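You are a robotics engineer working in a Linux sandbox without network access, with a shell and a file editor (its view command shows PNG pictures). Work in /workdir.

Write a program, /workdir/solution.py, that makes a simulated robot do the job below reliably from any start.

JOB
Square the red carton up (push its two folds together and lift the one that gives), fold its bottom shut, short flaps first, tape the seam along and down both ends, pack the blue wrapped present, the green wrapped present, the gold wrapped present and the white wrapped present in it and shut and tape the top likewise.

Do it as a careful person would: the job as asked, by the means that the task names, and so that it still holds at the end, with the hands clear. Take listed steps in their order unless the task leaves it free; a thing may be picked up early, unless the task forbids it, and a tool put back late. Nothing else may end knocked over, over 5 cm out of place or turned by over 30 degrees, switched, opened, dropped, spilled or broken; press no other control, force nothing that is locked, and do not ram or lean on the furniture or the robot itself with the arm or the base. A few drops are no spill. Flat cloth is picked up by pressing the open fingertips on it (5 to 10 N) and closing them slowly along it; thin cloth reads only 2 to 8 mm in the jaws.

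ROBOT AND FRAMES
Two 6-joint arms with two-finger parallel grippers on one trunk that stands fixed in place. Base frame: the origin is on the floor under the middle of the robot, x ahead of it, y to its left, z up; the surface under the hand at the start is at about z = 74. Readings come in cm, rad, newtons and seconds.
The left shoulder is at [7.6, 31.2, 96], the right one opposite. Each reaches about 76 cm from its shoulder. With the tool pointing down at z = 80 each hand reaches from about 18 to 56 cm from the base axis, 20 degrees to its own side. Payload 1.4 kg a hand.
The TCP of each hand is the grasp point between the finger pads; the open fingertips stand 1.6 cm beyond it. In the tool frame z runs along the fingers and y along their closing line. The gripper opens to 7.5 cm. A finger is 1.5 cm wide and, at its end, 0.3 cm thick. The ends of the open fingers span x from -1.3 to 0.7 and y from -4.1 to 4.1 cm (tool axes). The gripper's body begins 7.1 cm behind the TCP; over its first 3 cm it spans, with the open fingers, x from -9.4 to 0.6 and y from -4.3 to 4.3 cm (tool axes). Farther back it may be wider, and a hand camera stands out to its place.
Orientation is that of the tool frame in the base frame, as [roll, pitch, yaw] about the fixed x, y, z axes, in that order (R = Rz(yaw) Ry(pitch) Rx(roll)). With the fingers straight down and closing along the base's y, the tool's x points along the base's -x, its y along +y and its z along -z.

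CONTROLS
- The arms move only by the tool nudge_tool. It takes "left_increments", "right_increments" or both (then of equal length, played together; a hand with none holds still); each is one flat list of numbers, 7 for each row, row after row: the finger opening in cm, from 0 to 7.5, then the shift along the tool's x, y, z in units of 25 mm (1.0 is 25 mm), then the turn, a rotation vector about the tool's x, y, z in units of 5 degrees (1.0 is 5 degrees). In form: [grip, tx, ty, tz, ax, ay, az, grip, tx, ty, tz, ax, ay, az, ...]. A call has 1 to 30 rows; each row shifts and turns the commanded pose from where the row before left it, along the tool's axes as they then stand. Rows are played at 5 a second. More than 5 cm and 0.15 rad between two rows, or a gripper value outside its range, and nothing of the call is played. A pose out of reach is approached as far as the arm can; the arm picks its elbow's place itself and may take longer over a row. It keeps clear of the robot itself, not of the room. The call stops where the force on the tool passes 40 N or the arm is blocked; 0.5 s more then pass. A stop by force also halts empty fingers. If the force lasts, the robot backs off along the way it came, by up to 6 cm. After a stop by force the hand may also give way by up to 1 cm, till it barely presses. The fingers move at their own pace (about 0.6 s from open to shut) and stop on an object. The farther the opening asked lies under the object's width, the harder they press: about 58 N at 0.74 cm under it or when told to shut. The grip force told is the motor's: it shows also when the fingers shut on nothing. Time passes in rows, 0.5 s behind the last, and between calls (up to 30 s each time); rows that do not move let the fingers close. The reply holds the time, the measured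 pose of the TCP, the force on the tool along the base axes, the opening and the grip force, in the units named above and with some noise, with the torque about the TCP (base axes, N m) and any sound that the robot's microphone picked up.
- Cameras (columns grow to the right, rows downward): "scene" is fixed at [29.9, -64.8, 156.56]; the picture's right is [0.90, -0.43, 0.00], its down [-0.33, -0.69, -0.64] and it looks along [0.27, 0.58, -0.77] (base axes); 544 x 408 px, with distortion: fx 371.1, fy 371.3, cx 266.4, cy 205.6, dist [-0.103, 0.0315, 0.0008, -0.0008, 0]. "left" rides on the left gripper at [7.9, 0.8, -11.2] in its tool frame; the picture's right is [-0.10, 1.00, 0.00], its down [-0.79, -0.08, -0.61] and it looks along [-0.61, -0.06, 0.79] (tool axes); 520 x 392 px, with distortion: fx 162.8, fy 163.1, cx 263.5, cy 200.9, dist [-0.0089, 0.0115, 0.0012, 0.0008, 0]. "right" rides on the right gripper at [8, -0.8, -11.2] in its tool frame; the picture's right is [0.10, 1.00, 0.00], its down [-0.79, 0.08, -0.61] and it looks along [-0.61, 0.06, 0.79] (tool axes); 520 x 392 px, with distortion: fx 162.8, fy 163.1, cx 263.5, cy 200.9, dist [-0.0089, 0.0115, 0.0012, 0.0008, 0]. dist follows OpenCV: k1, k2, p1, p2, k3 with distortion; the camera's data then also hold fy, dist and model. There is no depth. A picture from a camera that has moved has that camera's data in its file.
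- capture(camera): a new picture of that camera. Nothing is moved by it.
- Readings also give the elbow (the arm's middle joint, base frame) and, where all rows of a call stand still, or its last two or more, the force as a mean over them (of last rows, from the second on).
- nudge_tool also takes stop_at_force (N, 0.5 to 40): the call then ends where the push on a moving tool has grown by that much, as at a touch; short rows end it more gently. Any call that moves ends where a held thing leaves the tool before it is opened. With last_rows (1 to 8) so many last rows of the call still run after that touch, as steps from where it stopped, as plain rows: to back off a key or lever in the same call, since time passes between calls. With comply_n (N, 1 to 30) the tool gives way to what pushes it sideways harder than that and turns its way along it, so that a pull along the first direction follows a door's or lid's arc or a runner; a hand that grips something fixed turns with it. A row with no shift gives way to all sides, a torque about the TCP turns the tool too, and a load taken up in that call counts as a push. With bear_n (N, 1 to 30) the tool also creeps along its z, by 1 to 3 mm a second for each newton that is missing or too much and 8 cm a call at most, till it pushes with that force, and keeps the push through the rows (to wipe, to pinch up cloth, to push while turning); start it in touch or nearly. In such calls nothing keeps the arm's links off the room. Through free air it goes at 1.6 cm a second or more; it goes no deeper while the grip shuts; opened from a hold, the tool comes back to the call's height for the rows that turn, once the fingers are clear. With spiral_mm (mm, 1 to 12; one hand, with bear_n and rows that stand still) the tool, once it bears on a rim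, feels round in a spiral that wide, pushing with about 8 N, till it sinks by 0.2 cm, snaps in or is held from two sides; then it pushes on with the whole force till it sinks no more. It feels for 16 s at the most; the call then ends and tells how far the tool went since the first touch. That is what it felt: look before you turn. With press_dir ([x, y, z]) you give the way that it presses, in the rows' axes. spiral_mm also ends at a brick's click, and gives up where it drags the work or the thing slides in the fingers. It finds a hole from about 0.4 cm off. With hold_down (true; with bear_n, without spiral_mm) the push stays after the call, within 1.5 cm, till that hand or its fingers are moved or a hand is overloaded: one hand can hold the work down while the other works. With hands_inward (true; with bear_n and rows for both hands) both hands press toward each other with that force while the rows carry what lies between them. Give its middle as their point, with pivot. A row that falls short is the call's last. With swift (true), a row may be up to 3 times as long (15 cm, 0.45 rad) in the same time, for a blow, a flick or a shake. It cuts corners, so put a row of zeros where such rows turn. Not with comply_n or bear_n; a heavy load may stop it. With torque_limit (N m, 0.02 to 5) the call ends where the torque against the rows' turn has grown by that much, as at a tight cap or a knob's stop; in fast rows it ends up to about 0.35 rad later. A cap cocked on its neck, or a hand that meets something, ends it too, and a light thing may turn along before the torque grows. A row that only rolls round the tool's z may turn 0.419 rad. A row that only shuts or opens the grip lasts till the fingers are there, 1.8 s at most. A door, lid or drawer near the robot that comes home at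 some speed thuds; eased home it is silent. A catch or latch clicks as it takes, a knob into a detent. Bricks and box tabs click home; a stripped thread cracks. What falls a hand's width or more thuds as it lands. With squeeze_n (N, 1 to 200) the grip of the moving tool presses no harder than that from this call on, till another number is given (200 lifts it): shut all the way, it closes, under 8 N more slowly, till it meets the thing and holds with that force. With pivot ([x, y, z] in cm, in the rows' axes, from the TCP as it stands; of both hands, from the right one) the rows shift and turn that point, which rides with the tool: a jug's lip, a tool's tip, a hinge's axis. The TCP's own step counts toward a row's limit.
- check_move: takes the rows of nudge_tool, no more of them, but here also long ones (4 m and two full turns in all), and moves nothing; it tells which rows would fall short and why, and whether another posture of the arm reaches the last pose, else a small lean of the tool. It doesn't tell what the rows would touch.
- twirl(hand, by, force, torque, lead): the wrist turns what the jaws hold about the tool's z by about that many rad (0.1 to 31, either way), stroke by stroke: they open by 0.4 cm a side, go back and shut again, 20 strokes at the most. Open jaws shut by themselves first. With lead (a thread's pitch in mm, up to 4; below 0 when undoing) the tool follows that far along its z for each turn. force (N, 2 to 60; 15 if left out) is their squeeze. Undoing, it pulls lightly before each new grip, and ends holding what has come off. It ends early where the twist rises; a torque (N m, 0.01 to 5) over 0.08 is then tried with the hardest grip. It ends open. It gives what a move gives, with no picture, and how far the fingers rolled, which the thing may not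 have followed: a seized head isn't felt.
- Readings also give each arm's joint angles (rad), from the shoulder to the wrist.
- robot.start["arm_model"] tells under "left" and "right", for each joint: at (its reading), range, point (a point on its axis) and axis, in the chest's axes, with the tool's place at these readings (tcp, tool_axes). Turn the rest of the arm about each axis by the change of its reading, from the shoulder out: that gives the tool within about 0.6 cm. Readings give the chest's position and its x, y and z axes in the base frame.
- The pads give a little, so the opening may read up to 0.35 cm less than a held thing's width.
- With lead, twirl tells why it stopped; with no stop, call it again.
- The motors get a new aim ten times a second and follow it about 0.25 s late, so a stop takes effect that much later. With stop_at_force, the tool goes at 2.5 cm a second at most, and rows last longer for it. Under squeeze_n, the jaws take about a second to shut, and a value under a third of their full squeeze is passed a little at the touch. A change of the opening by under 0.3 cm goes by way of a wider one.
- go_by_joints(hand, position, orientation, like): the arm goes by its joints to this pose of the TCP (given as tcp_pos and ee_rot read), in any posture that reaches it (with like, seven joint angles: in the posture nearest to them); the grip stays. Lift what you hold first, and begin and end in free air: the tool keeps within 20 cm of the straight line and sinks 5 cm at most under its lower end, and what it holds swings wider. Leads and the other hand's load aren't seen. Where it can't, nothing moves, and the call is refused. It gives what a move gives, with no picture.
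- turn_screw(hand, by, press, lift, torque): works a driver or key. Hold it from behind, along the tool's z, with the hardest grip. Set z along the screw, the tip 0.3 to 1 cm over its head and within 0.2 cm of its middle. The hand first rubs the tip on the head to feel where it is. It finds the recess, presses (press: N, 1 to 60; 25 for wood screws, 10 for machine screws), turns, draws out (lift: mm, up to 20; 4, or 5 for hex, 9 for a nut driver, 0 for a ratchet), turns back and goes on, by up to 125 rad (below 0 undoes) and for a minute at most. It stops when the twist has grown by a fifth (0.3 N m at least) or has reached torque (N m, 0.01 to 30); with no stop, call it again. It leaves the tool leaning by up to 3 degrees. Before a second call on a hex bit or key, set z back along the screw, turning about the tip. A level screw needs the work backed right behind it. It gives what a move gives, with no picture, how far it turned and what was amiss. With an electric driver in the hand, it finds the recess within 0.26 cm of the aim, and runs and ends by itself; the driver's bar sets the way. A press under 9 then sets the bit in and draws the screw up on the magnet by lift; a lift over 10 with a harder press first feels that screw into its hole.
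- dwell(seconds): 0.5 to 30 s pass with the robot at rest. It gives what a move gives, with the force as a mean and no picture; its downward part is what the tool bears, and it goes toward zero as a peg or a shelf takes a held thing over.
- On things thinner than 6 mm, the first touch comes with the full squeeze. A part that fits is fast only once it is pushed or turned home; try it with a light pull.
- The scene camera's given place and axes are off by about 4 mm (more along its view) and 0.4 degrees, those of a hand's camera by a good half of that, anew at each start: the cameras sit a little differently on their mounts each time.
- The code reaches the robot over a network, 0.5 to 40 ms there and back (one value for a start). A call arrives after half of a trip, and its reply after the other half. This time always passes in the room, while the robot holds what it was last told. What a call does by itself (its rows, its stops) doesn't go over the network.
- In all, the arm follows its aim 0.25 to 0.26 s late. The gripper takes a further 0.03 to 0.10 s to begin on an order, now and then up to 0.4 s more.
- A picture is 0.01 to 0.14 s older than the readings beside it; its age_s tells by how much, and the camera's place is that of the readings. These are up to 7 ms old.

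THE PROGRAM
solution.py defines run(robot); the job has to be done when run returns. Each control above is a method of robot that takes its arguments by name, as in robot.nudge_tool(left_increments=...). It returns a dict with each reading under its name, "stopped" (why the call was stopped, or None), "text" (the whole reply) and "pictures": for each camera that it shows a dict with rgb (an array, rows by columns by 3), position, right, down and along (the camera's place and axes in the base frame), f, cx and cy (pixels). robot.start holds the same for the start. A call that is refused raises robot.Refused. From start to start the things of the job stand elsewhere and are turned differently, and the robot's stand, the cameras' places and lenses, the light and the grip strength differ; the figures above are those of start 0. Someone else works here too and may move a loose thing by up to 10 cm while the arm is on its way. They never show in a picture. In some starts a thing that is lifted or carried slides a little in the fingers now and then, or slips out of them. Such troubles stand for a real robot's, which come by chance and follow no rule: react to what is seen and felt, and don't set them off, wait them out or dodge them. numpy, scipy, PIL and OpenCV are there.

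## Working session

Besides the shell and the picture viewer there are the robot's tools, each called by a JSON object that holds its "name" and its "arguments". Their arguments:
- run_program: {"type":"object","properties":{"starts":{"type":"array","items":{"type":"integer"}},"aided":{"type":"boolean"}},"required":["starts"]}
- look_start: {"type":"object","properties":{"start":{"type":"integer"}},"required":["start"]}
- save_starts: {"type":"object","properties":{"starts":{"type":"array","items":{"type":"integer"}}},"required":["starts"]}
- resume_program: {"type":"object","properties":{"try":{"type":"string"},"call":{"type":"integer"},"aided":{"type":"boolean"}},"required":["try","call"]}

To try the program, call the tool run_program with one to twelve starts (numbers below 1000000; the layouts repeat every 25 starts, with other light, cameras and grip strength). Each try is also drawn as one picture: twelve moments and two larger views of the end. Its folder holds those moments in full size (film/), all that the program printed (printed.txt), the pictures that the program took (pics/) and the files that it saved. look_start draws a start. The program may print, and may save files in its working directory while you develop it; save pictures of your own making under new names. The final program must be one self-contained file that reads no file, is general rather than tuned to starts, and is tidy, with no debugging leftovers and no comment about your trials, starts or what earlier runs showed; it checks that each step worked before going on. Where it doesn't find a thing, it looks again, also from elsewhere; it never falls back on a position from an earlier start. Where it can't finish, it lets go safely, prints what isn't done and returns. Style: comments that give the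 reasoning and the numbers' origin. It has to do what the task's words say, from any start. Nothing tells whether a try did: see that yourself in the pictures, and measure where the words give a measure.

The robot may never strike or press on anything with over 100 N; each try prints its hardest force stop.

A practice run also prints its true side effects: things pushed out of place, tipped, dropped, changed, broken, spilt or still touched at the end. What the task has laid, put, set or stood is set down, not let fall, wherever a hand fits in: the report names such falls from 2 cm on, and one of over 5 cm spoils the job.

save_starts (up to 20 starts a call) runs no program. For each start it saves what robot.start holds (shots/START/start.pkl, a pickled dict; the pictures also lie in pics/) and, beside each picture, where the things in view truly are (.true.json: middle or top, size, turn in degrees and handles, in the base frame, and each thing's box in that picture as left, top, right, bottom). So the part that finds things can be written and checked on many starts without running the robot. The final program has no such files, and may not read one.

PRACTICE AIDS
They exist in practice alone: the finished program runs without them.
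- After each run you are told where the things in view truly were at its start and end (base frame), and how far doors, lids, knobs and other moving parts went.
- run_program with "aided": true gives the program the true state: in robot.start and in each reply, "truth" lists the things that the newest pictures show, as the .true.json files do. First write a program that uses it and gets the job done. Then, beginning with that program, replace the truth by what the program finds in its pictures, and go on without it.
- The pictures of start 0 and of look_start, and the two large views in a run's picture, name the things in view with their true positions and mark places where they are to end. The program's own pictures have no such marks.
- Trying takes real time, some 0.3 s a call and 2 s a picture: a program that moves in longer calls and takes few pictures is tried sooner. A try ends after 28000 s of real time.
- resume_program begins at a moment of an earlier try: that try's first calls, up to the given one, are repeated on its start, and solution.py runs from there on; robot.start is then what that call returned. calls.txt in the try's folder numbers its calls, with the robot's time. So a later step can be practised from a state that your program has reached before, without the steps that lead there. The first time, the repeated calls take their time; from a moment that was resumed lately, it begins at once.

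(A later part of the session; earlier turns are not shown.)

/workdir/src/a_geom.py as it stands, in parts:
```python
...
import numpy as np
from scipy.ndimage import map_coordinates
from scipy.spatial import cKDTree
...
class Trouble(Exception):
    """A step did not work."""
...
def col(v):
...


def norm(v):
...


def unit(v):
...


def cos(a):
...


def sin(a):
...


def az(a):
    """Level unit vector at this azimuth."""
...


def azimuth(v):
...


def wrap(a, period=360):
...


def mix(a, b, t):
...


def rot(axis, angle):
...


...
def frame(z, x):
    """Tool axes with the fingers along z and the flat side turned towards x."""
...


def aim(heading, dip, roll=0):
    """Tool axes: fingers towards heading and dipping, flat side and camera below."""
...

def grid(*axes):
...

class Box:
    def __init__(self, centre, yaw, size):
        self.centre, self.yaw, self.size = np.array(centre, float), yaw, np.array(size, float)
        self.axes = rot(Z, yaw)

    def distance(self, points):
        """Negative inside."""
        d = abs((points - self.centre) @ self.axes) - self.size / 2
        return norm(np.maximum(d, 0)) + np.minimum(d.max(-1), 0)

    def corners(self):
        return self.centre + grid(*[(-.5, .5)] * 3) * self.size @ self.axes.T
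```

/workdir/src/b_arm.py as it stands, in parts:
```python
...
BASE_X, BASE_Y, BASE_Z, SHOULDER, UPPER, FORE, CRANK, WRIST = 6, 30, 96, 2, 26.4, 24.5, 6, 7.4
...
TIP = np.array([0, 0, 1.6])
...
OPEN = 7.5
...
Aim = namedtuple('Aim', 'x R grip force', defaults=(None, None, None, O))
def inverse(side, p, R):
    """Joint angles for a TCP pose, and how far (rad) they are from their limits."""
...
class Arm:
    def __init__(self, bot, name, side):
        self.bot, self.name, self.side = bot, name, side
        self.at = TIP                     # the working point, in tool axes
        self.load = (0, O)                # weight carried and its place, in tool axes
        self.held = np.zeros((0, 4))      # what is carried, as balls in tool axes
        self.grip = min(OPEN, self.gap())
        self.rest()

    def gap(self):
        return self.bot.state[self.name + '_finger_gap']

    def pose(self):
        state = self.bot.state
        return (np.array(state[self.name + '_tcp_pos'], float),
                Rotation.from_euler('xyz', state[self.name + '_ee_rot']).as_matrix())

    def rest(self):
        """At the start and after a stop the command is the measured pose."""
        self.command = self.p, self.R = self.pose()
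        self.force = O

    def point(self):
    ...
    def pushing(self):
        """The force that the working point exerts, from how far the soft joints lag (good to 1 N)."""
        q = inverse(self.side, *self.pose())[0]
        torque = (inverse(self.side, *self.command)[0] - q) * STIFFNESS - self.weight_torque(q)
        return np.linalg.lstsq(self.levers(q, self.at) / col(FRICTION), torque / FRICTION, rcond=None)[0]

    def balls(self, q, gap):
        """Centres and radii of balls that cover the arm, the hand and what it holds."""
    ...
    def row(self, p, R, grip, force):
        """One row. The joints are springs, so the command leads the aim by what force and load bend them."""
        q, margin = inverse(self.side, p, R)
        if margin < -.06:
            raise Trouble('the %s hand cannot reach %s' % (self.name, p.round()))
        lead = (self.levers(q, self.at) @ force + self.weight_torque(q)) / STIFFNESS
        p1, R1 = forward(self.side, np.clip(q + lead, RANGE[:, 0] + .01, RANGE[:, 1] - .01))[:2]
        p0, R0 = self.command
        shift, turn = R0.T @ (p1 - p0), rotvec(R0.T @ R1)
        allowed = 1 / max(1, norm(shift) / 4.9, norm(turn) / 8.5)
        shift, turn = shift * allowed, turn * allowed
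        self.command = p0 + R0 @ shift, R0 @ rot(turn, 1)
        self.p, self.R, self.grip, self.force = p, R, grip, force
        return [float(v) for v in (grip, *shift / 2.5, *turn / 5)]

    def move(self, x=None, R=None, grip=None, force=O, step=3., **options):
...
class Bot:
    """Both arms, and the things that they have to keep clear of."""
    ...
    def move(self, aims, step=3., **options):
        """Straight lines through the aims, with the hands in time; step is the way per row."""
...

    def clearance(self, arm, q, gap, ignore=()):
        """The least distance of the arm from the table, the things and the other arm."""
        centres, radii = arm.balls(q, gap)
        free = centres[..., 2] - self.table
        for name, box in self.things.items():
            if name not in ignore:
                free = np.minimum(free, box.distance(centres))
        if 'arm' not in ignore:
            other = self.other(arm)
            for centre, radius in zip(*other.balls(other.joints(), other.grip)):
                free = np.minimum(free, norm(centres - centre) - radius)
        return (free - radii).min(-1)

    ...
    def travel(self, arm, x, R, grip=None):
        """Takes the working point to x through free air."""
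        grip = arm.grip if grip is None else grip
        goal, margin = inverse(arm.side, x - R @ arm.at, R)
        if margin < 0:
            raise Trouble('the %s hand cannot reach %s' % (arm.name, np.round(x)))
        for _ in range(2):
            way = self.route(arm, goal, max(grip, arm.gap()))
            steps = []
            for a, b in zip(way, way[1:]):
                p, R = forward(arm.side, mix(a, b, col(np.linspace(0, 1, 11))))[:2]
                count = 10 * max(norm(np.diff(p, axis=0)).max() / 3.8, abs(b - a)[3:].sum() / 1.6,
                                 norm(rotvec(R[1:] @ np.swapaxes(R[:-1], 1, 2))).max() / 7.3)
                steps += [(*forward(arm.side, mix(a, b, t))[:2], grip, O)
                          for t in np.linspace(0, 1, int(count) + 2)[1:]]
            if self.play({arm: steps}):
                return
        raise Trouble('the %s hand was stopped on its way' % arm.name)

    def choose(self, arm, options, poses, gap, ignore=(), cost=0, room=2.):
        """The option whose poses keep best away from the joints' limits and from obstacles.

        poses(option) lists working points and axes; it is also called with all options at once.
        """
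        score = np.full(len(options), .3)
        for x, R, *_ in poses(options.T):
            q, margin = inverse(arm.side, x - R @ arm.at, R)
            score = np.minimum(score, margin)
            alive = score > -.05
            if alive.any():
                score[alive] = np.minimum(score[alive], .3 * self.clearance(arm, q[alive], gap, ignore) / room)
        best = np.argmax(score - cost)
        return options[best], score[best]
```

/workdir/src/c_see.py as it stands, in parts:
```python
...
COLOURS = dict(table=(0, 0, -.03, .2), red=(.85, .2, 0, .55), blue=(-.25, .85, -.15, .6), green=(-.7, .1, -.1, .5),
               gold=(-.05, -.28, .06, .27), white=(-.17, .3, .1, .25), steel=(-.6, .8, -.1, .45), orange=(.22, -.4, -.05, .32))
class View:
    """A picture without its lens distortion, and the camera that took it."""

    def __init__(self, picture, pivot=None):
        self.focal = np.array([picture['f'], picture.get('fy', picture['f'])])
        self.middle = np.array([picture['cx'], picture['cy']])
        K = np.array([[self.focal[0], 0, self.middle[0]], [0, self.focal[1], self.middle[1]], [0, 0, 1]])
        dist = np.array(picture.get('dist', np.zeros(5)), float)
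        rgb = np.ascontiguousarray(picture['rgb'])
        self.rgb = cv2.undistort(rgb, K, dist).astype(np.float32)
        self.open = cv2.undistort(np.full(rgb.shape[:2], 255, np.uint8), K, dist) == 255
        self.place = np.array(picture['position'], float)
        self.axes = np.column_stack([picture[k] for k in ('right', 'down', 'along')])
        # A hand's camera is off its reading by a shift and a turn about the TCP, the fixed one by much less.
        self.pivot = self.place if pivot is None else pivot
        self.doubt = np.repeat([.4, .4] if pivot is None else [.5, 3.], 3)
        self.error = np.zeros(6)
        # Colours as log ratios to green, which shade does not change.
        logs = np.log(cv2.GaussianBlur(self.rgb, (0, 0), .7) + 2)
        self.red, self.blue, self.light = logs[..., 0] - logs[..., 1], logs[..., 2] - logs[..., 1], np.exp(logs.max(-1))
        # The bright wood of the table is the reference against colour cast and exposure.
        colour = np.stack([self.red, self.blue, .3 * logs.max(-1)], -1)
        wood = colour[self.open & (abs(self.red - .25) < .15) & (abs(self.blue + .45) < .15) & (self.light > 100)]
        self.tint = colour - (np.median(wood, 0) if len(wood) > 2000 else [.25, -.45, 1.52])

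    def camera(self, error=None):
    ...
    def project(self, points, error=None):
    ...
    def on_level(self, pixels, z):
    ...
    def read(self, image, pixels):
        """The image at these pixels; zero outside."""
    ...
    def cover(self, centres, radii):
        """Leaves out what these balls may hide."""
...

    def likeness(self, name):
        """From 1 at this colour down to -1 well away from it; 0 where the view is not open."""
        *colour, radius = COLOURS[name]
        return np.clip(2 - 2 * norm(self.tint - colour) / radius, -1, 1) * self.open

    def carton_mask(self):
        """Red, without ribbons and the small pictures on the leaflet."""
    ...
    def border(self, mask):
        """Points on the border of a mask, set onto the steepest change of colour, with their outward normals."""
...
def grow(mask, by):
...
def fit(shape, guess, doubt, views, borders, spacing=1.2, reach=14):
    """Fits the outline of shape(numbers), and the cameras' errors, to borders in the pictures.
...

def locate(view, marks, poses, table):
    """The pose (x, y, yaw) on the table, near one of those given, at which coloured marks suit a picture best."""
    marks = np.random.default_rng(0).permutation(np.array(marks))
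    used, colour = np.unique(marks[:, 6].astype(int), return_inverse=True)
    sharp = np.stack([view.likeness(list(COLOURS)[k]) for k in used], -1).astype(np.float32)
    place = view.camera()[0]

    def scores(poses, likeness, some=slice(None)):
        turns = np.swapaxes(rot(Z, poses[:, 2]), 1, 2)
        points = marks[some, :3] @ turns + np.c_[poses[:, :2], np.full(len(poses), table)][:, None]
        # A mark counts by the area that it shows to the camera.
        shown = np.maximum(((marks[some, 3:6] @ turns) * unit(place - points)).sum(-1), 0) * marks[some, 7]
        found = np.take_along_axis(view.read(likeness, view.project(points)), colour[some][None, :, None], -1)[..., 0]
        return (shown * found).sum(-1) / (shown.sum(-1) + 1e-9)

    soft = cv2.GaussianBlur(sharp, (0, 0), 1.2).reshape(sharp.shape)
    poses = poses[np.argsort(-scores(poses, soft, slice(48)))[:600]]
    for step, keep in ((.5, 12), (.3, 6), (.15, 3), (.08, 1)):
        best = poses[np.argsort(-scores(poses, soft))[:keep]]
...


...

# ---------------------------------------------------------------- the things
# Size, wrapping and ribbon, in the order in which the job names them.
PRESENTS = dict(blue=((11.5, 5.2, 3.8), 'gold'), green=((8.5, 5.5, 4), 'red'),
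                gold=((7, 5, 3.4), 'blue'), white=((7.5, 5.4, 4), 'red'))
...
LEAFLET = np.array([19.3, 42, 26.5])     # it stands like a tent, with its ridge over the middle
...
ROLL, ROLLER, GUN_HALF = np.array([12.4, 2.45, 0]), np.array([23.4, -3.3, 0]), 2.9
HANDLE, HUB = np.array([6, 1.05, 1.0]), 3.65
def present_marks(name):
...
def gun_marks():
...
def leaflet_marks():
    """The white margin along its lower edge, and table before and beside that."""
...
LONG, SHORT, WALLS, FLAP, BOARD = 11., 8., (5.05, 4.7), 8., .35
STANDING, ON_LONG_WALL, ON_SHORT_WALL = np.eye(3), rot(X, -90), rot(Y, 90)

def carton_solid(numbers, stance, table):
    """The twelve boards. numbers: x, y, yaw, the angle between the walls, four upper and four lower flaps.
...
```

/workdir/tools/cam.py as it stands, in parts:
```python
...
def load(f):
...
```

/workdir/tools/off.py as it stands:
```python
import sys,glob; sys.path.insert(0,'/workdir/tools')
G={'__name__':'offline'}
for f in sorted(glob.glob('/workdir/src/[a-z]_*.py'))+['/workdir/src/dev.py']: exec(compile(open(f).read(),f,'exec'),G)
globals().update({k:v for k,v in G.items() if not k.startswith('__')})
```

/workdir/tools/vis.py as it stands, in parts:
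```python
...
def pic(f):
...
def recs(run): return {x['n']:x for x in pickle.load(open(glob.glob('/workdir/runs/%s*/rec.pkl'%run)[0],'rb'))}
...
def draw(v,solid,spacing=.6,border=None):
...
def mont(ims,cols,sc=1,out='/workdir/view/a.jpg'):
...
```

```bash
cd /workdir; python3 - <<'E'
s=open('src/a_geom.py').read()
s=s[:s.index('class Box:')]+'''def pose_axes(yaw):
    return rot(Z, yaw)


class Box:
    def __init__(self, centre, axes, size):
        self.centre, self.axes, self.half = np.array(centre, float), axes, np.array(size, float) / 2

    def distance(self, points):
        """Negative inside."""
        d = abs((points - self.centre) @ self.axes) - self.half
        return norm(np.maximum(d, 0)) + np.minimum(d.max(-1), 0)

    def corners(self):
        return self.centre + grid(*[(-1, 1)] * 3) * self.half @ self.axes.T
'''
s=s.replace('''def pose_axes(yaw):
    return rot(Z, yaw)


''','')
open('src/a_geom.py','w').write(s)

s=open('src/b_arm.py').read()
def rep(a,b):
    global s
    assert a in s,a
    s=s.replace(a,b)
rep('''        self.grip = min(OPEN, self.gap())
''','''        self.grip = min(OPEN, self.gap())
        # How far the hand truly is from its reading. The slant turns along with the arm's base joint.
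        self.offset, self.slant = O, O
''')
rep('''    def pose(self):
        state = self.bot.state
        return (np.array(state[self.name + '_tcp_pos'], float),
                Rotation.from_euler('xyz', state[self.name + '_ee_rot']).as_matrix())

    def rest(self):
        """At the start and after a stop the command is the measured pose."""
        self.command = self.p, self.R = self.pose()
        self.force = O
''','''    def reading(self):
        state = self.bot.state
        return (np.array(state[self.name + '_tcp_pos'], float),
                Rotation.from_euler('xyz', state[self.name + '_ee_rot']).as_matrix())

    def bearing(self, p):
        return azimuth(p - [BASE_X, self.side * BASE_Y, 0])

    def true(self, p, R):
        return p + self.offset, rot(rot(Z, self.bearing(p)) @ self.slant, 1) @ R

    def as_read(self, p, R):
        return p - self.offset, rot(rot(Z, self.bearing(p)) @ self.slant, -1) @ R

    def pose(self):
        return self.true(*self.reading())

    def correct(self, error):
        """Takes on the error that a picture has shown. The hand stays where it is."""
        aimed = self.as_read(self.p, self.R)
        self.offset, self.slant = error[:3], rot(Z, -self.bearing(self.p)) @ error[3:]
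        self.p, self.R = self.true(*aimed)

    def rest(self):
        """At the start and after a stop the command is the measured pose."""
        self.command, self.force = self.reading(), O
        self.p, self.R = self.pose()
''')
rep("q = inverse(self.side, *self.pose())[0]","q = inverse(self.side, *self.reading())[0]")
rep('''        q, margin = inverse(self.side, p, R)
        if margin < -.06:''','''        q, margin = inverse(self.side, *self.as_read(p, R))
        if margin < -.15:''')
rep('''        for name, box in self.things.items():
            if name not in ignore:
                free = np.minimum(free, box.distance(centres))
''','''        for box in self.boxes(ignore):
            free = np.minimum(free, box.distance(centres))
''')
rep('''    def clearance(self,''','''    def boxes(self, ignore=()):
        return [box for name, boxes in self.things.items() if name not in ignore for box in boxes]

    def clearance(self,''')
rep('''        goal, margin = inverse(arm.side, x - R @ arm.at, R)
        if margin < 0:
''','''        goal = inverse(arm.side, x - R @ arm.at, R)[0]
        if inverse(arm.side, *arm.as_read(x - R @ arm.at, R))[1] < -.03:
''')
s=s[:s.index('    def choose(')]+'''    def rate(self, arm, poses, gap, ignore=(), room=2.):
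        """Rates many ways at once: 1 where all poses keep 0.25 rad from the joints' limits and this room, 0 at none."""
        score = 1.
        for x, R, *_ in poses:
            p, R = np.broadcast_arrays(col(x - R @ arm.at), R)
            score = np.minimum(score, inverse(arm.side, *arm.as_read(p[..., 0], R))[1] / .25)
            alive = score > -.5
            q = inverse(arm.side, p[alive, :, 0], R[alive])[0]
            score[alive] = np.minimum(score[alive], self.clearance(arm, q, gap, ignore) / room)
        return score

    def choose(self, arm, options, poses, gap, ignore=(), cost=0, room=2.):
        """The best of the options. poses(*option) lists points and axes; it is first called with all at once."""
        score = self.rate(arm, poses(*options.T), gap, ignore, room)
        best = np.argmax(score - cost)
        if score[best] < -.3:
            raise Trouble('no room or reach for the %s hand' % arm.name)
        return options[best]
'''
open('src/b_arm.py','w').write(s)

s=open('src/c_see.py').read()
rep('''    def __init__(self, picture, pivot=None):
''','''    def __init__(self, picture, pivot=None):
        self.arm = None
''')
rep('''    def likeness(''','''    def hide(self, points, by=2):
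        """Leaves out the convex hull of these points."""
        place, axes = self.camera()
        if ((points - place) @ axes[:, 2]).min() > .5:
            hull = cv2.convexHull(self.project(points).round().astype(np.int32))
            self.open &= ~grow(cv2.fillConvexPoly(np.zeros(self.open.shape, np.uint8), hull, 1), by)

    def likeness(''')
a=s.index('def locate('); b=s.index('# ---------------------------------------------------------------- the things')
s=s[:a]+'''def locate(views, marks, poses, table):
    """The pose (x, y, yaw) on the table, near one of those given, at which coloured marks suit the pictures best."""
    marks = np.random.default_rng(0).permutation(np.array(marks))
    used, colour = np.unique(marks[:, 6].astype(int), return_inverse=True)
    sharp = [np.stack([view.likeness(list(COLOURS)[k]) for k in used], -1).astype(np.float32) for view in views]
    soft = [cv2.GaussianBlur(likeness, (0, 0), 1.2).reshape(likeness.shape) for likeness in sharp]

    def scores(poses, maps, some=slice(None)):
        turns, total = np.swapaxes(rot(Z, poses[:, 2]), 1, 2), 0
        points = marks[some, :3] @ turns + np.c_[poses[:, :2], np.full(len(poses), table)][:, None]
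        for view, likeness in zip(views, maps):
            # A mark counts by the area that it shows to the camera.
            shown = np.maximum(((marks[some, 3:6] @ turns) * unit(view.camera()[0] - points)).sum(-1), 0) * marks[some, 7]
            found = np.take_along_axis(view.read(likeness, view.project(points)), colour[some][None, :, None], -1)
            total += (shown * found[..., 0]).sum(-1) / (shown.sum(-1) + 1e-9)
        return total / len(views)

    poses = poses[np.argsort(-scores(poses, soft, slice(48)))[:600]]
    for step, keep in ((.5, 12), (.3, 6), (.15, 3), (.08, 1)):
        best = poses[np.argsort(-scores(poses, soft))[:keep]]
        poses = (best[:, None] + step * grid(*[(-1, 0, 1)] * 2, (-10, -5, 0, 5, 10))).reshape(-1, 3)
    final = scores(poses, sharp)
    return poses[final.argmax()], final.max()


def table_edge(views, inner, outwards):
    """How far the table goes on from a row of points on it: to the best straight end of its colour, else 0."""
    ways, ends, seen = np.arange(0, 30, .25), 0, 0
    for view in views:
        pixels = view.project(inner + col(ways)[:, None] * outwards)
        tints, known = view.read(view.tint, pixels), view.read(view.open, pixels)
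        known = known[6:] & known[:-6]
        ends += (np.minimum(norm(tints[6:] - tints[:-6]) / .2, 1) * (norm(tints[:-6]) < .2) * known).sum(1)
        seen += known.sum(1)
    share = np.convolve(ends / (seen + 8), np.ones(3) / 3, 'same')
    return ways[3 + share.argmax()] if share.max() > .3 else 0


'''+s[b:]
rep("rot(X, -90), rot(Y, 90)","rot(X, 90), rot(Y, 90)")
s+='''

class Carton:
    def __init__(self, numbers, stance, table):
        self.numbers, self.stance, self.table = np.array(numbers, float), stance, table
        self.solid = carton_solid(self.numbers, stance, table)
        self.centre, self.yaw, self.rack = self.solid[0][:4].mean(0), self.numbers[2], self.numbers[3]
        self.upper, self.axes = self.numbers[4:8], rot(Z, self.yaw) @ stance
        self.rim = self.centre + WALLS[0] * Z

    def changed(self, pose=None, rack=None, upper=None, lower=None, stance=None):
        numbers = self.numbers.copy()
        for where, new in ((slice(0, 3), pose), (3, rack), (slice(4, 8), upper), (slice(8, 12), lower)):
            if new is not None:
                numbers[where] = new
        return Carton(numbers, self.stance if stance is None else stance, self.table)

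    def boards(self):
        return [Box(centre, axes, 2 * half) for centre, axes, half in zip(*self.solid)]

    def bounds(self):
        corners = (np.vstack([board.corners() for board in self.boards()]) - self.centre) @ self.axes
        return Box(self.centre + self.axes @ (corners.min(0) + corners.max(0)) / 2, self.axes, np.ptp(corners, axis=0))
'''
open('src/c_see.py','w').write(s)
E
cat > src/d_job.py <<'E'


# ---------------------------------------------------------------- what is known of the table

class Job(Bot):
    """The robot and what its pictures have shown of the things."""

    def __init__(self, robot):
        super().__init__(robot)
        self.carton = None
        self.places = {}                  # x, y and yaw of the presents, the gun and the leaflet
        self.front = None                 # x of the table's front edge

    def spot(self, pose, height=0):
        return X * col(pose[0]) + Y * col(pose[1]) + Z * (self.table + height)

    def expect(self, carton):
        self.carton, self.things['carton'] = carton, [carton.bounds()]

    def note(self, name, pose):
        """Notes where a thing lies, and the boxes that cover it."""
        foot, axes = self.spot(pose), rot(Z, pose[2])
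        if name == 'leaflet':
            lean, face = np.degrees(np.arctan2(LEAFLET[0] / 2, LEAFLET[2])), LEAFLET * [.5, 0, 1]
            boxes = [Box(foot + axes @ (face / 2 + 3 * X), axes @ rot(Y, lean), [6 * cos(lean), LEAFLET[1], norm(face) + 2])]
        elif name == 'gun':
            up = GUN_HALF * Z
            parts = [(X + up, 0, 2 * HANDLE), (ROLL + up, 0, [10, 10, 5.8]), (ROLL + up, 45, [10, 10, 5.8]),
                     (mix(ROLL, ROLLER, .7) + up, azimuth(ROLLER - ROLL), [10, 3, 5.8])]
            boxes = [Box(foot + axes @ middle, axes @ rot(Z, yaw), size) for middle, yaw, size in parts]
        else:
            size = PRESENTS[name][0]
            boxes = [Box(foot + size[2] / 2 * Z, axes, size)]
        self.places[name], self.things[name] = np.array(pose), boxes

    def view(self, arm=None):
        """A picture from a hand's camera, or else the fixed one, without the parts that the robot hides."""
        name = arm.name if arm else 'scene'
        reply = self.robot.capture(camera=name)
        self.state = {**self.state, **reply}
        view = View(reply['pictures'][name], arm.reading()[0] if arm else None)
        if arm:
            p, R = arm.reading()
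            half = arm.gap() / 2
            for s in (1, -1):
                finger = [(x, s * (half + y), z) for z, xs, ys in ((1.6, (-1.3, .7), (0, .35)), (-7.1, (-9.4, .7), (0, 2.9)))
                          for x in xs for y in ys]
                view.hide(p + finger @ R.T, 3)
            view.hide(p + grid((-9.4, .8), (-4.8, 4.8), (-7, -10.3)) @ R.T, 3)
            view.hide(p + np.vstack([grid((-4.4, -.3), (-4, 4), (-9, -15.5))]) @ R.T, 3)
            view.arm = arm
            view.error = np.r_[arm.offset / 2, rot(Z, arm.bearing(p)) @ arm.slant]
        for other in (self.left, self.right):
            centres, radii = other.balls(inverse(other.side, *other.pose())[0], other.gap())
            if other is not arm:
                view.cover(centres, radii + 1.5)
        return view

    def hide_things(self, view, ignore=()):
        for name in self.places:
            if name != 'leaflet' and name not in ignore:
                for box in self.things.get(name, ()):
                    view.hide(box.corners(), 4)

    def match(self, views, guesses, doubt):
        """Fits the carton to pictures, from each guess and then from farther off, as it may have been moved."""
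        borders = [view.border(view.carton_mask()) for view in views]
        errors, best = [view.error for view in views], (-1,)
        for stray in (0, 0, 3, 3, 6, 6, 6, 9, 9, 9, 9, 9):
            for guess in guesses:
                start = guess.numbers + stray * np.r_[self.random.normal(0, [.7, .7, 2]), np.zeros(9)]
                for view, error in zip(views, errors):
                    view.error = error
                numbers, shares = fit(lambda n: carton_solid(n, guess.stance, self.table), start,
                                      doubt, views, borders, reach=14 if best[0] < 0 else 30)
                # A guess that puts the outline out of sight gets no credit for it.
                share = shares[:, 0].sum() / (shares[:, 1].sum() + 10)
                if share > best[0]:
                    best = share, Carton(numbers, guess.stance, self.table), [view.error for view in views], shares
            if best[0] > .72:
                break
            doubt = np.maximum(doubt, np.r_[5, 5, 15, np.zeros(9)])
        for view, error in zip(views, best[2]):
            view.error = error
        return best

    def look(self, *arms, shift=2., rack=3., flaps=4., guesses=()):
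        """Finds the carton anew, and with it how far these hands are from their readings. Returns the views."""
        views = [self.view(arm) for arm in (None, *arms)]
        for view in views:
            self.hide_things(view)
        doubt = np.r_[shift, shift, 3 * shift, rack, np.broadcast_to(flaps, 4), np.zeros(4)]
        share, carton, _, shares = self.match(views, [self.carton, *guesses], doubt)
        if share < .5:
            raise Trouble('the carton is not as expected')
        self.expect(carton)
        for view, (found, _) in zip(views[1:], shares[1:]):
            if found > 15:
                view.arm.correct(view.error)
        return views

    def overlook(self):
        """Takes the hands to where their cameras see the whole table."""
        for arm, x, R in ((self.right, [32, -30, 106], aim(0, 68)), (self.left, [32, 14, 106], aim(-15, 66))):
            arm.at = TIP
            self.travel(arm, np.array(x, float), R, 0)

    def find(self, name, views, near=None):
        """Looks for a present or the gun, all over the table or near a place. Tells whether it was found."""
        gun = name == 'gun'
        yaws = np.arange(-90, 90, 9) if gun else np.arange(0, 180, 20)
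        if near is None:
            poses = grid(np.arange(20, 76, 1 + gun), np.arange(-80, -10, 2) if gun else np.arange(-30, 42), yaws)
        else:
            poses = grid(np.arange(-13, 14) + near[0], np.arange(-13, 14) + near[1], yaws)
        found = [locate([view], gun_marks() if gun else present_marks(name), poses, self.table) for view in views]
        pose, score = max(found, key=lambda one: one[1])
        if score > (.5 if gun else .22):
            self.note(name, pose)
        return score > (.5 if gun else .22)


def flat_carton(job, views):
    """Finds the flat carton. Its slits, 16 cm from one fold and 22 from the other, tell which way round it lies."""
    guesses = []
    for view in views[1:]:
        red = view.on_level(np.argwhere(view.carton_mask())[:, ::-1], job.table + 1)
        if len(red) > 500:
            middle, (a, b), yaw = cv2.minAreaRect(red[:, :2].astype(np.float32))
            guesses.append(Carton([*middle, wrap(yaw + 90 * (b > a) + 90, 180) - 90, 2] + [0] * 8, ON_LONG_WALL, job.table))
    doubt = np.r_[5, 5, 20, np.zeros(9)]
    share, carton = job.match(views, guesses, doubt)[:2] if guesses else (0, None)
    if share < .6:
        raise Trouble('the flat carton is not to be seen')

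    def slit(along):
        spots = grid(along + np.arange(-1.4, 1.5, .2), np.r_[-12:-5.5:.5, 6:12.5:.5], [0]) @ rot(Z, carton.yaw).T
        depth = 0
        for view in views:
            pixels = view.project(job.spot(carton.numbers, 1.2) + spots)
            light = view.read(view.light * view.open, pixels).reshape(15, -1)
            depth += ((1 - light.min(0) / (np.median(light, 0) + 1)) * light.all(0)).sum()
        return depth

    if slit(LONG - SHORT) > slit(SHORT - LONG):
        carton = job.match(views, [carton.changed(carton.numbers[:3] + [0, 0, 180])], doubt)[1]
    job.expect(carton)
    for view in views[1:]:
        view.arm.correct(view.error)


def survey(job):
    """Finds the carton, the presents, the gun, the leaflet and the table's edges."""
    left, right = job.left, job.right
    job.things = {'unseen': [Box([50, -20, job.table], np.eye(3), [60, 140, 24])]}
    job.overlook()
    views = [job.view(arm) for arm in (None, left, right)]
    flat_carton(job, views)
    job.note('leaflet', locate(views[1:], leaflet_marks(), grid(range(50, 96), range(-54, 10, 3), range(-36, 37, 3)), job.table)[0])
    # Closer looks, and from other places as long as something is missing.
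    missing, seen = ['gun', *PRESENTS], {left: [views[1]], right: [views[2]]}
    for x, aside in ((41, 0), (30, 10), (44, 18), (30, -8)):
        for arm, y, names in ((right, -50 - aside / 2, ['gun']), (left, 4 + aside, list(PRESENTS))):
            if set(names) & set(missing):
                job.travel(arm, np.array([x, y, 100.]), aim(.7 * arm.bearing(np.array([x, y, 0])), 66), 0)
                seen[arm].append(job.look(arm, shift=.2, rack=0, flaps=0)[1])
                missing = [name for name in missing if name not in names or not job.find(name, seen[arm])]
    if missing:
        raise Trouble('not found: ' + ', '.join(missing))
    del job.things['unseen']
    views = seen[left] + seen[right]
    for view in views:
        job.hide_things(view)
        view.hide(job.carton.bounds().corners(), 4)
    # All things lie on the table, so its edges are sought from the outermost on.
    near, side = min(pose[0] for pose in job.places.values()) + 1, max(job.places[name][1] for name in PRESENTS)
    job.front = near - table_edge(views, grid([near], range(-65, int(side)), [job.table]), -X)
    side += table_edge(seen[left], grid(range(int(near), int(near) + 45), [side], [job.table]), Y)
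    # Beside the table stands a sideboard, a hand's width higher and with tall things on it; to the right is a wall.
    job.things['room'] = [Box([70, side + 23, job.table], np.eye(3), [60, 40, 18]),
                          Box([75, side + 37, job.table], np.eye(3), [50, 40, 64]),
                          Box([50, side - 125, job.table], np.eye(3), [140, 40, 200])]
E
cat > src/e_square.py <<'E'


# ---------------------------------------------------------------- squaring up
FOLD = LONG + SHORT                       # from the middle of the flat carton to a fold
FLAT = np.array([FOLD + .2, WALLS[0] + FLAP])


def footprint_room(job, poses, half, ignore=()):
    """How far a rectangle on the table, at each of these poses, keeps from the things."""
    rim = np.vstack([grid(np.linspace(-1, 1, 13), (-1, 1), [0]), grid((-1, 1), np.linspace(-1, 1, 9), [0])]) * [*half, 0]
    turns, middles = rot(Z, poses[:, 2]), job.spot(poses.T, 2)[:, None]
    room = np.full(len(poses), 20.)
    for box in job.boxes(('carton', *ignore)):
        inside = abs((box.centre - middles) @ turns)[:, 0, :2] - half
        room = np.minimum(room, np.minimum(box.distance(middles + rim @ np.swapaxes(turns, 1, 2)).min(1), inside.max(1) + 20 * (inside.max(1) > 0)))
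    return room


def at_fold(job, arm, pose, along, lean, angles):
    """A hand's fingertips at its fold, as the right fold rises about the crease 16 cm from it.

    The fingers slope by 40 degrees: upright ones would load the wrist too much at the 13 N that start the creases.
    """
    e, t = az(pose[2]), az(pose[2] + 90)
    R = frame(arm.side * e * np.tan(np.radians(40)) - Z + t * col(lean), -t)
    middle = job.spot(pose, BOARD) + t * col(along)
    if arm is job.left:
        return [(middle - (FOLD + .25 + 1.2) * e, R)]
    return [(middle + (LONG - SHORT) * e + (2 * SHORT + .5 + 1.2 * (a == 0)) * (e * cos(a) + Z * sin(a)), R) for a in angles]


FOLD_HOLDS = grid((-3.5, -2, 0, 2, 3.5), (.15, .35))
FOLD_COST = .03 * abs(FOLD_HOLDS[:, 0] + 1) + .5 * FOLD_HOLDS[:, 1]


def squaring_score(job, poses):
    """How well the flat carton could be squared at each of these poses."""
    score = np.minimum(footprint_room(job, poses, FLAT) + .6, (poses[:, 0] - 9 - job.front) / 2)
    alive = score > 0
    for arm in (job.left, job.right):
        ways = at_fold(job, arm, poses[alive].T[..., None], *FOLD_HOLDS.T, (0, 60, 130))
        rating = job.rate(arm, [(x + Z * .6, R) for x, R in ways], .4, ('carton', 'arm'), .6)
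        score[alive] = np.minimum(score[alive], (rating - FOLD_COST + FOLD_COST.min()).max(1))
    # The squared tube is then clamped from both sides, which suits the arms best straight ahead of them.
    tube = job.spot(poses.T) - SHORT * az(poses[:, 2])
    return score - (np.maximum(abs(tube[:, :2] - [42, -11]) - [5, 6], 0) / 10).sum(1) - np.maximum(abs(wrap(poses[:, 2] + 85)) - 15, 0) / 25


def drag_way(job):
    """Poses by which the flat carton gets to a good place for squaring, clear of the things."""
    now = job.carton.numbers[:3]
    axes = [np.arange(-12, 13) * 1.5, np.arange(-16, 17) * 1.5, wrap(-85 - now[2]) // 12 * 6 + np.arange(-20, 21) * 6]
    poses, shape = now + grid(*axes), [len(axis) for axis in axes]
    room = np.minimum(footprint_room(job, poses, FLAT), poses[:, 0] - 6 - job.front)
    toll = (1 + 4 * np.maximum(2 - room, 0) ** 2).reshape(shape)
    cost = np.where((poses == now).all(1), 0, np.inf).reshape(shape)
    steps = generate_binary_structure(3, 3)
    for _ in range(60):
        for around, length in ((generate_binary_structure(3, 1), 1), (generate_binary_structure(3, 2), 1.4), (steps, 1.7)):
            cost = np.minimum(cost, minimum_filter(cost, footprint=around, mode='nearest') + length * toll)
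    good = np.nonzero((room > 0) & (abs(wrap(poses[:, 2] + 85)) < 32))[0]
    merit = squaring_score(job, poses[good]) - .006 * cost.ravel()[good]
    way = [np.array(np.unravel_index(good[merit.argmax()], shape))]
    while cost[tuple(way[0])] > 0:
        moves = grid(*[(-1, 0, 1)] * 3).astype(int)
        near = np.clip(way[0] + moves, 0, np.array(shape) - 1)
        way.insert(0, near[np.argmin(cost[tuple(near.T)] + np.where(moves.any(1), .99 * norm(moves), 1e9) * toll[tuple(way[0])])])
    return poses[np.ravel_multi_index(np.array(way).T, shape)]


def drag(job, way):
    """Drags the flat carton under two fingertips. Only steep ones grip it better than the table does."""
    spots = grid(np.linspace(-16, 16, 9), (-10, -5, 0, 5, 10))
    options = np.array([(*spot, heading, dip) for spot in spots for heading in (-30, 0, 30) for dip in (62, 70, 80)])

    def track(arm, u, v, heading, dip):
        points = [job.spot(pose, 1.1) + az(pose[2]) * col(u) + az(pose[2] + 90) * col(v) for pose in way]
        return [(x, aim(arm.bearing(x) + heading, dip)) for x in points]

    merits = []
    for arm in (job.left, job.right):
        poses = track(arm, *options.T)
        rating = job.rate(arm, [(x + Z, R) for x, R in poses[::3] + poses[-1:]], 0, ('carton', 'arm'), 1)
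        merits.append((np.minimum(rating, .5) + options[:, 3] / 60 - abs(options[:, 2]) / 600).reshape(len(spots), -1))
    # The farther apart, the better they turn it; the left one has to stay left of the other, and the middle between.
    ends = [np.array([x for x, _ in track(job.left, *spots.T, 0, 90)])[k] for k in (0, -1)]
    apart = np.minimum(*[norm(x[:, None] - x) * ((x[:, None] - x)[..., 1] > 8) for x in ends])
    pairs = np.minimum(merits[0].max(1)[:, None], merits[1].max(1)) + np.minimum(apart, 28) / 25 - norm(spots[:, None] + spots) / 60
    tracks = {arm: track(arm, *options.reshape(len(spots), -1, 4)[k, merit[k].argmax()])
              for arm, merit, k in zip((job.left, job.right), merits, np.unravel_index(pairs.argmax(), pairs.shape))}
    for arm, poses in tracks.items():
        job.travel(arm, poses[0][0] + 4 * Z, poses[0][1], 0)
    job.move({arm: [Aim(*poses[0], force=-Z), Aim(force=-3.5 * Z)] for arm, poses in tracks.items()}, 1)
    # The soft arms would trail by over 1 cm, so they lead with the table's friction.
    job.move({arm: [Aim(x, R, force=1.5 * (x - before) / max(norm(x - before), .7) - 3.5 * Z)
                    for (before, _), (x, R) in zip(poses, poses[1:])] for arm, poses in tracks.items()}, .8)
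    job.move({arm: [Aim(arm.point()), Aim(arm.point() + 12 * Z, aim(arm.bearing(arm.p), 52))] for arm in tracks}, 2)
    job.expect(job.carton.changed(way[-1]))
    job.look(job.left, job.right, shift=4, rack=0, flaps=0)


def lay_out(job):
    """Drags the flat carton to where both hands get at its folds, unless it lies well."""
    for _ in range(8):
        now = squaring_score(job, job.carton.numbers[None, :3])[0]
        if now > .6:
            return
        way = drag_way(job)
        if squaring_score(job, way[-1:])[0] < now + .25:
            return
        drag(job, way[:9])


def square(job):
    """Pushes the folds together, lifts the right one, and bends the tube past square so that it stays so."""
    left, right = job.left, job.right
    lay_out(job)
    holds, gaps = {}, {left: 0, right: .75}          # the right fold nests in the slot between the fingertips
    for arm in gaps:
        arm.at = TIP
        holds[arm] = job.choose(arm, FOLD_HOLDS, lambda *hold: [
            (x + .6 * Z, R) for x, R in at_fold(job, arm, job.carton.numbers, *hold, (0, 60, 130))], .4, ('carton', 'arm'), FOLD_COST, .6)
        x, R = at_fold(job, arm, job.carton.numbers, *holds[arm], [0])[0]
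        job.travel(arm, x + 8 * Z, R, gaps[arm])
    job.look(left, right, shift=.5, rack=0, flaps=0)
    e = az(job.carton.yaw)
    starts = {arm: at_fold(job, arm, job.carton.numbers, *holds[arm], [0])[0] for arm in gaps}
    job.move({arm: [Aim(x + 1.5 * Z, R)] for arm, (x, R) in starts.items()}, 1.5)
    job.move({arm: [Aim(x, force=-2 * Z)] for arm, (x, R) in starts.items()}, .6)
    job.move({arm: [Aim(arm.point() + 1.2 * arm.side * e, force=arm.side * e - Z)] for arm in gaps}, .2)

    def push(force, x, step=1.):
        if not job.move({left: [Aim(force=force * e - 3 * Z)], right: [Aim(x, force=-force * e)]}, step):
            raise Trouble('the folds do not give')

    job.move({left: [Aim(force=7 * e - 3 * Z)], right: [Aim(force=-7 * e - Z)]}, .5)
    fold = right.point()
    hinge = fold - (2 * SHORT + .4) * e
    for force in range(7, 23, 3):
        push(force, fold + 2.5 * Z, .5)
        if (fold - right.point()) @ e > 2.2:
            raise Trouble('the fingers slipped off the fold')
        if (right.point() - fold)[2] > 1.9:
            break

    def arc(angle, out=0.):
        return hinge + (2 * SHORT + out) * (e * cos(angle) + Z * sin(angle))

    for angle, force in ((20, 9), (30, 6), (45, 4), (60, 3), (70, 3)):
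        push(force, arc(angle, .3))
        if norm(right.point() - hinge) < 2 * SHORT - 2.5:
            raise Trouble('the fingers slipped off the fold')
    # The jaws now straddle the rising corner and press it down, which pins the tube while the left hand leaves.
    inward = right.R[:, 2]
    right.move(arc(75) + inward, grip=3, force=3 * inward, step=.4)
    right.move(arc(88) + inward, force=-2 * e - 5 * Z, step=1)
    job.move({left: [Aim(left.aimed() - 2 * e + 6 * Z), Aim(left.aimed() - 10 * e + 16 * Z)]}, 2)
    # The creases spring back by about 45 degrees; beyond 135 the flaps jam.
    job.move({right: [Aim(arc(angle) + inward, force=-e - 4 * Z) for angle in (100, 112, 124, 132)]}, 1)
    job.move({right: [Aim(arc(angle) + inward * depth) for angle, depth in ((117, .5), (102, .5), (90, .5), (80, -1), (75, -4), (75, -9))]}, 1)
    middle = hinge - LONG * e
    flat, pose = job.carton, [*(job.carton.centre + (middle - job.carton.centre) @ e * e)[:2], job.carton.yaw]
    job.expect(flat.changed(pose, 86))
    job.overlook()
    job.look(left, right, rack=15, flaps=0, guesses=[flat.changed(pose, 50), flat])
    if job.carton.rack < 76:
        raise Trouble('the carton did not stay square')


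# ---------------------------------------------------------------- turning and swivelling

def turn_over(job, axis, angle, goal):
    """Clamps the carton between the open fingertips of both hands and turns it a quarter about one of its own axes."""
    hands, gap, force = (job.left, job.right), 6, 8
    half = (LONG if axis is X else SHORT) + BOARD

    def stage(t):
        """The carton on its way. It is lifted by just 2 cm, so that it could not fall far."""
        u = np.clip((t - .12) / .76, 0, 1)
        now = job.carton.numbers[:3]
        return job.carton.changed(mix(now, goal, u), stance=rot(axis, angle * u) @ job.carton.stance), u, min(2, 17 * t, 17 - 17 * t)

    def clamp(arm, t, bearing, first, last, back=0):
        carton, u, lift = stage(t)
        leftwards = rot(Z, carton.yaw) @ axis
        leftwards = leftwards * np.sign(leftwards[1])
        # The fingers lean off the clamp's axis in a direction that turns with the carton.
        swing = bearing + angle * u * (rot(Z, carton.yaw) @ axis @ leftwards)
        lean, slope = rot(leftwards, swing) @ np.cross(leftwards, Z), mix(first, last, u)
        z = -arm.side * leftwards * col(cos(slope)) + lean * col(sin(slope))
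        return carton.centre + lift * Z + arm.side * leftwards * (half + .3 + back), frame(z, -lean), -arm.side * leftwards

    ways, options = {}, grid(range(-150, 240, 10), range(5, 50, 10), range(5, 50, 10))
    for arm in hands:
        arm.at = TIP
        ways[arm] = job.choose(arm, options, lambda *way: [clamp(arm, t, *way, back) for t, back in (
            (0, 3), (0, 0), (.12, 0), (.3, 0), (.5, 0), (.7, 0), (.88, 0), (1, 0), (1, 3))], gap, ('carton', 'arm'), room=1.5)
        job.travel(arm, *clamp(arm, 0, *ways[arm], 4)[:2], gap)
    job.look(*hands, shift=.7, flaps=0)

    def go(stages, step):
        aims = {arm: [] for arm in hands}
        for arm in hands:
            for t, back, push in stages:
                x, R, inward = clamp(arm, t, *ways[arm], back)
                aims[arm].append(Aim(x - .3 * Z * (t == 1), R, gap, push * inward))
        if not job.move(aims, step):
            raise Trouble('the hands were stopped while turning the carton')

    go([(0, 2, 0)], 1.5)
    go([(0, 0, 0), (0, 0, 2), (0, 0, force)], .5)
    go([(t, 0, force) for t in np.linspace(.12, .88, 11)], 1.3)
    go([(1, 0, force), (1, 0, 0), (1, 1.5, 0), (1, 4, 0)], .7)
    before = job.carton
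    job.expect(stage(1)[0])
    job.look(*hands, flaps=0, guesses=[before])
    if not np.allclose(job.carton.stance, rot(axis, angle) @ before.stance):
        raise Trouble('the carton did not turn')


def swivel(job, goal):
    """Pinches a standing long flap and slides the carton to the goal."""
    arm = job.right

    def pinch(t, along, lean, way, above=0):
        x, y, yaw = mix(job.carton.numbers[:3], goal, t)
        z = -Z * col(cos(lean)) - az(yaw) * col(sin(lean))
        point = job.spot((x, y), job.carton.rim[2] - job.table + FLAP - 2.2 + above) - (SHORT + BOARD / 2) * az(yaw + 90)
        return point + az(yaw) * col(along), frame(z, np.cross(az(yaw + 90) * col(way), z))

    arm.at, options = TIP, grid((-6, -3, 0, 3, 6), range(-50, 51, 10), (1, -1))
    hold = job.choose(arm, options, lambda *hold: [pinch(t, *hold, above) for t, above in (
        (0, 6), (0, 0), (.33, 0), (.67, 0), (1, 0), (1, 5))], 5, ('carton',), abs(options[:, 0]) * .02)
    job.travel(arm, *pinch(0, *hold, 6), 5)
    job.look(arm, shift=.7)
    arm.move(*pinch(0, *hold, 3))
    arm.move(*pinch(0, *hold), step=1)
    arm.move(grip=0)
    job.move({arm: [pinch(t, *hold) for t in np.linspace(.1, 1, 10)]}, 1.5)
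    arm.move(grip=4)
    arm.move(*pinch(1, *hold, 7), step=1.5)
    job.expect(job.carton.changed(goal))
    job.look(arm)
E
sed -i 's/^from scipy.ndimage import map_coordinates/from scipy.ndimage import generate_binary_structure, map_coordinates, minimum_filter/' src/a_geom.py
cat > src/dev.py <<'E'


# ---- development only
import pickle, os, copy, glob, time
np.set_printoptions(precision=2, suppress=True, linewidth=170)
LOG=open('log.txt','w') if __name__!='offline' else None
def log(*a): print(*a,file=LOG,flush=True)
def f1(v,d=1): return ','.join('%.*f'%(d,x) for x in v)
QUIET=[True]
def freeze(b):
    return copy.deepcopy(dict(job={k:v for k,v in b.__dict__.items() if k not in('robot','state','left','right')},arms={a.name:{k:v for k,v in a.__dict__.items() if k!='bot'} for a in (b.left,b.right)}))
def plain(x):
    if isinstance(x,(Box,Carton)): return {'__c':type(x).__name__,**x.__dict__}
    if isinstance(x,dict): return {k:plain(v) for k,v in x.items()}
    if isinstance(x,list): return [plain(v) for v in x]
    return x
def fancy(x):
    if isinstance(x,dict) and '__c' in x: o=object.__new__(globals()[x['__c']]); o.__dict__.update({k:v for k,v in x.items() if k!='__c'}); return o
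    if isinstance(x,dict): return {k:fancy(v) for k,v in x.items()}
    if isinstance(x,list): return [fancy(v) for v in x]
    return x
def thaw(b,d):
    d=fancy(d); b.__dict__.update(d['job'])
    for a in (b.left,b.right): a.__dict__.update(d['arms'][a.name])
class Tap:
    def __init__(s,r): s.r=r; s.start=r.start; s.Refused=r.Refused; s.n=0; s.rec=[]; s.bot=None; s.last=r.start; s.marks={}; s.T={}
    def __getattr__(s,k):
        def call(**kw):
            before=plain(freeze(s.bot)) if k=='capture' else None
            r=getattr(s.r,k)(**kw); s.n+=1; s.last={**s.last,**r}; b=s.bot
            s.rec.append({**{k:v for k,v in s.last.items() if k!='pictures'},'what':k,'kw':kw if k=='capture' else None,'n':s.n,'job':before})
            extra=[l[:110] for l in r['text'].split('\n') if l and not l.startswith(('time_s','left_','right_','chest','taken','stops so')) and 'allow a turn' not in l]
            if extra: log('   !!',s.n,extra)
            if k=='nudge_tool' and not QUIET[0]:
                b.state=r
                log(s.n,' | '.join('%s %s e %s F %s g%.1f'%(a.name[0],f1(a.point()),f1(a.point()-a.aimed()),f1(a.pushing(),0),a.gap()) for a in (b.left,b.right) if a.name+'_increments' in kw),state(b))
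            return r
        return call
    def dump(s): pickle.dump(s.rec,open('rec.pkl','wb')); pickle.dump(s.marks,open('marks.pkl','wb'))
def parts(b): return {t['name'][4:].replace('carton ',''):t for t in b.robot.last.get('truth',[]) if 'red carton' in t['name']}
def true_centre(b):
    T=parts(b)
    for p,q in (('carton','back wall'),('left wall','right wall'),('left wall','back wall')):
        if p in T and q in T and (q!='back wall' or p=='carton'): return (np.array(T[p]['centre'])+T[q]['centre'])/2
def state(b):
    T=parts(b); c=T.get('carton'); C=true_centre(b)
    if not T: return ''
    return 'T %s/%s r%s %s'%(f1(C) if C is not None else '-','%.0f'%c['yaw'] if c else '-','%.0f'%T['left wall']['now'] if 'left wall' in T else '-',' '.join('%s%.0f'%(''.join(w[0] for w in k.split()[:2]),t['now']) for k,t in sorted(T.items()) if 'flap' in k and abs(t['now'])>2.5))
def note(b,*a): log(b.robot.n,*a,state(b))
def truth(b,name): return [t for t in b.robot.last.get('truth',[]) if t['name']==name]
def shot(b,c): return b.robot.capture(camera=c)['pictures'][c]
def _wrap():
    m,ch,nt=Job.match,Bot.choose,Job.note
    def match(s,views,guesses,doubt):
        t=time.process_time(); r=m(s,views,guesses,doubt); c=r[1]
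        log(s.robot.n,'see %s/%.0f r%.0f f%s q%.2f'%(f1(c.centre),c.yaw,c.rack,f1(c.upper,0),r[0]),' '.join('%d/%d'%tuple(x) for x in r[3]),*['%s %s'%(v.arm.name[0],f1(v.error)) for v in views if v.arm],state(s),'%.0fs'%(time.process_time()-t) if time.process_time()-t>2 else ''); return r
    def choose(s,arm,options,poses,gap,ignore=(),cost=0,room=2.):
        sc=s.rate(arm,poses(*options.T),gap,ignore,room); k=np.argmax(sc-cost); log('   pick',sys._getframe(1).f_code.co_name,arm.name,'%.2f'%sc[k],options[k]); return ch(s,arm,options,poses,gap,ignore,cost,room)
    Job.match,Bot.choose=match,choose
import sys
_wrap()
def run(robot):
    tap=Tap(robot); b=Job(tap); tap.bot=b; first=0
    if os.getcwd()=='/tmp/dry': robot.setup(b)
    elif RESUME:
        first=RESUME[1]; tap.n,d,_=pickle.load(open(glob.glob('/workdir/runs/%s*/marks.pkl'%RESUME[0])[0],'rb'))[first]; thaw(b,d)
    names=[n for n,_ in PLAN]; first=getattr(robot,'first',first) if os.getcwd()=='/tmp/dry' else first
    try:
        for name,step in PLAN[names.index(first) if first else 0:]:
            tap.marks[name]=(tap.n,plain(freeze(b)),{k:v for k,v in b.state.items() if k!='pictures'}); log('==',name,tap.n,'t%.0f'%b.state['time_s']); step(b)
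            if name==LAST: break
        else: name=None
        name=(names+['end'])[names.index(name)+1] if name else 'end'
        tap.marks[name]=(tap.n,plain(freeze(b)),{k:v for k,v in b.state.items() if k!='pictures'}); log('==',name,tap.n,'t%.0f'%b.state['time_s'])
    except Trouble as e:
        log('TROUBLE',e); shot(b,'scene')
        if os.getcwd()=='/tmp/dry': raise
    finally: b.robot.dump()
E
cat > src/exp.py <<'E'
RESUME=None; LAST=None
def sq(b): QUIET[0]=True; square(b)
PLAN=[('survey',survey),('square',sq),('turn1',lambda b:turn_over(b,X,-90,np.array([45,-17,-75.]))),('swivel',lambda b:swivel(b,np.array([45,-19,-10.])))]
E
cat > /tmp/t9.py <<'E'
import sys; sys.path.insert(0,'/workdir/tools')
from vis import *; import time
# survey on recorded pictures
ims=[]; OUT={}
class Play:
    def __init__(s,run): s.R=recs(run); s.run=run; s.start=s.R[2]; s.n=0; s.last={}; s.q={'scene':[2,2,2,2,2,2,2],'left':[3,6,6,6,6],'right':[4,7,7,7,7]}
    def capture(s,camera):
        n=s.q[camera].pop(0); return {**s.R[n],'pictures':{camera:pic('/workdir/runs/%s/pics/%03d_%s'%(s.run,n,camera))}}
off.G['log']=lambda *a:None
for k in range(100,112):
    j=Job(Play('043_start%d'%k)); j.travel=lambda *a:None; t0=time.time(); V=[]; vw=j.view; j.view=lambda a=None:(V.append(vw(a)),V[-1])[1]
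    survey(j); print(k,j.carton.numbers[:3],'front',j.front.round(1),'side',(j.things['room'][0].centre[1]-23).round(1),'leaf',j.places['leaflet'],'%.0fs'%(time.time()-t0),end=' ')
    OUT[k]=plain(freeze(j)); t0=time.time(); s=squaring_score(j,j.carton.numbers[None,:3])[0]; w=drag_way(j); print('sq %.2f -> %.2f'%(s,squaring_score(j,w[-1:])[0]),w[-1],len(w),'%.0fs'%(time.time()-t0))
    if k in(100,103): ims+=[draw(v,j.carton.solid) for v in V[:3]]
pickle.dump(OUT,open('/workdir/view/surveys.pkl','wb')); mont(ims,3)
E
python3 /tmp/t9.py
```

```text
100 [ 50.68 -18.81 -75.78] front 29.9 side 29.2 leaf [ 79.   -18.15   2.  ] 6s sq -1.07 -> 0.91 [ 44.68 -18.81 -93.78] 5 4s
101 [ 51.33 -30.85 -78.33] front 25.3 side 24.4 leaf [ 70.57 -17.87  -5.15] 6s sq -3.68 -> 0.87 [ 39.33 -24.85 -84.33] 9 4s
102 [ 40.84 -29.33 -90.81] front 25.0 side 18.9 leaf [ 64.   -16.97 -12.  ] 7s sq 0.34 -> 0.54 [ 42.34 -27.83 -96.81] 2 3s
103 [ 50.78 -35.09 -69.97] front 15.6 side 13.5 leaf [ 69.07 -35.57   8.1 ] 6s sq -7.18 -> 0.43 [ 44.78 -29.09 -99.97] 7 3sTraceback (most recent call last):
  File "/tmp/t9.py", line 12, in <module>
    survey(j); print(k,j.carton.numbers[:3],'front',j.front.round(1),'side',(j.things['room'][0].centre[1]-23).round(1),'leaf',j.places['leaflet'],'%.0fs'%(time.time()-t0),end=' ')
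    ~~~~~~^^^
  File "/workdir/src/d_job.py", line 169, in survey
    raise Trouble('not found: ' + ', '.join(missing))
offline.Trouble: not found: green
```

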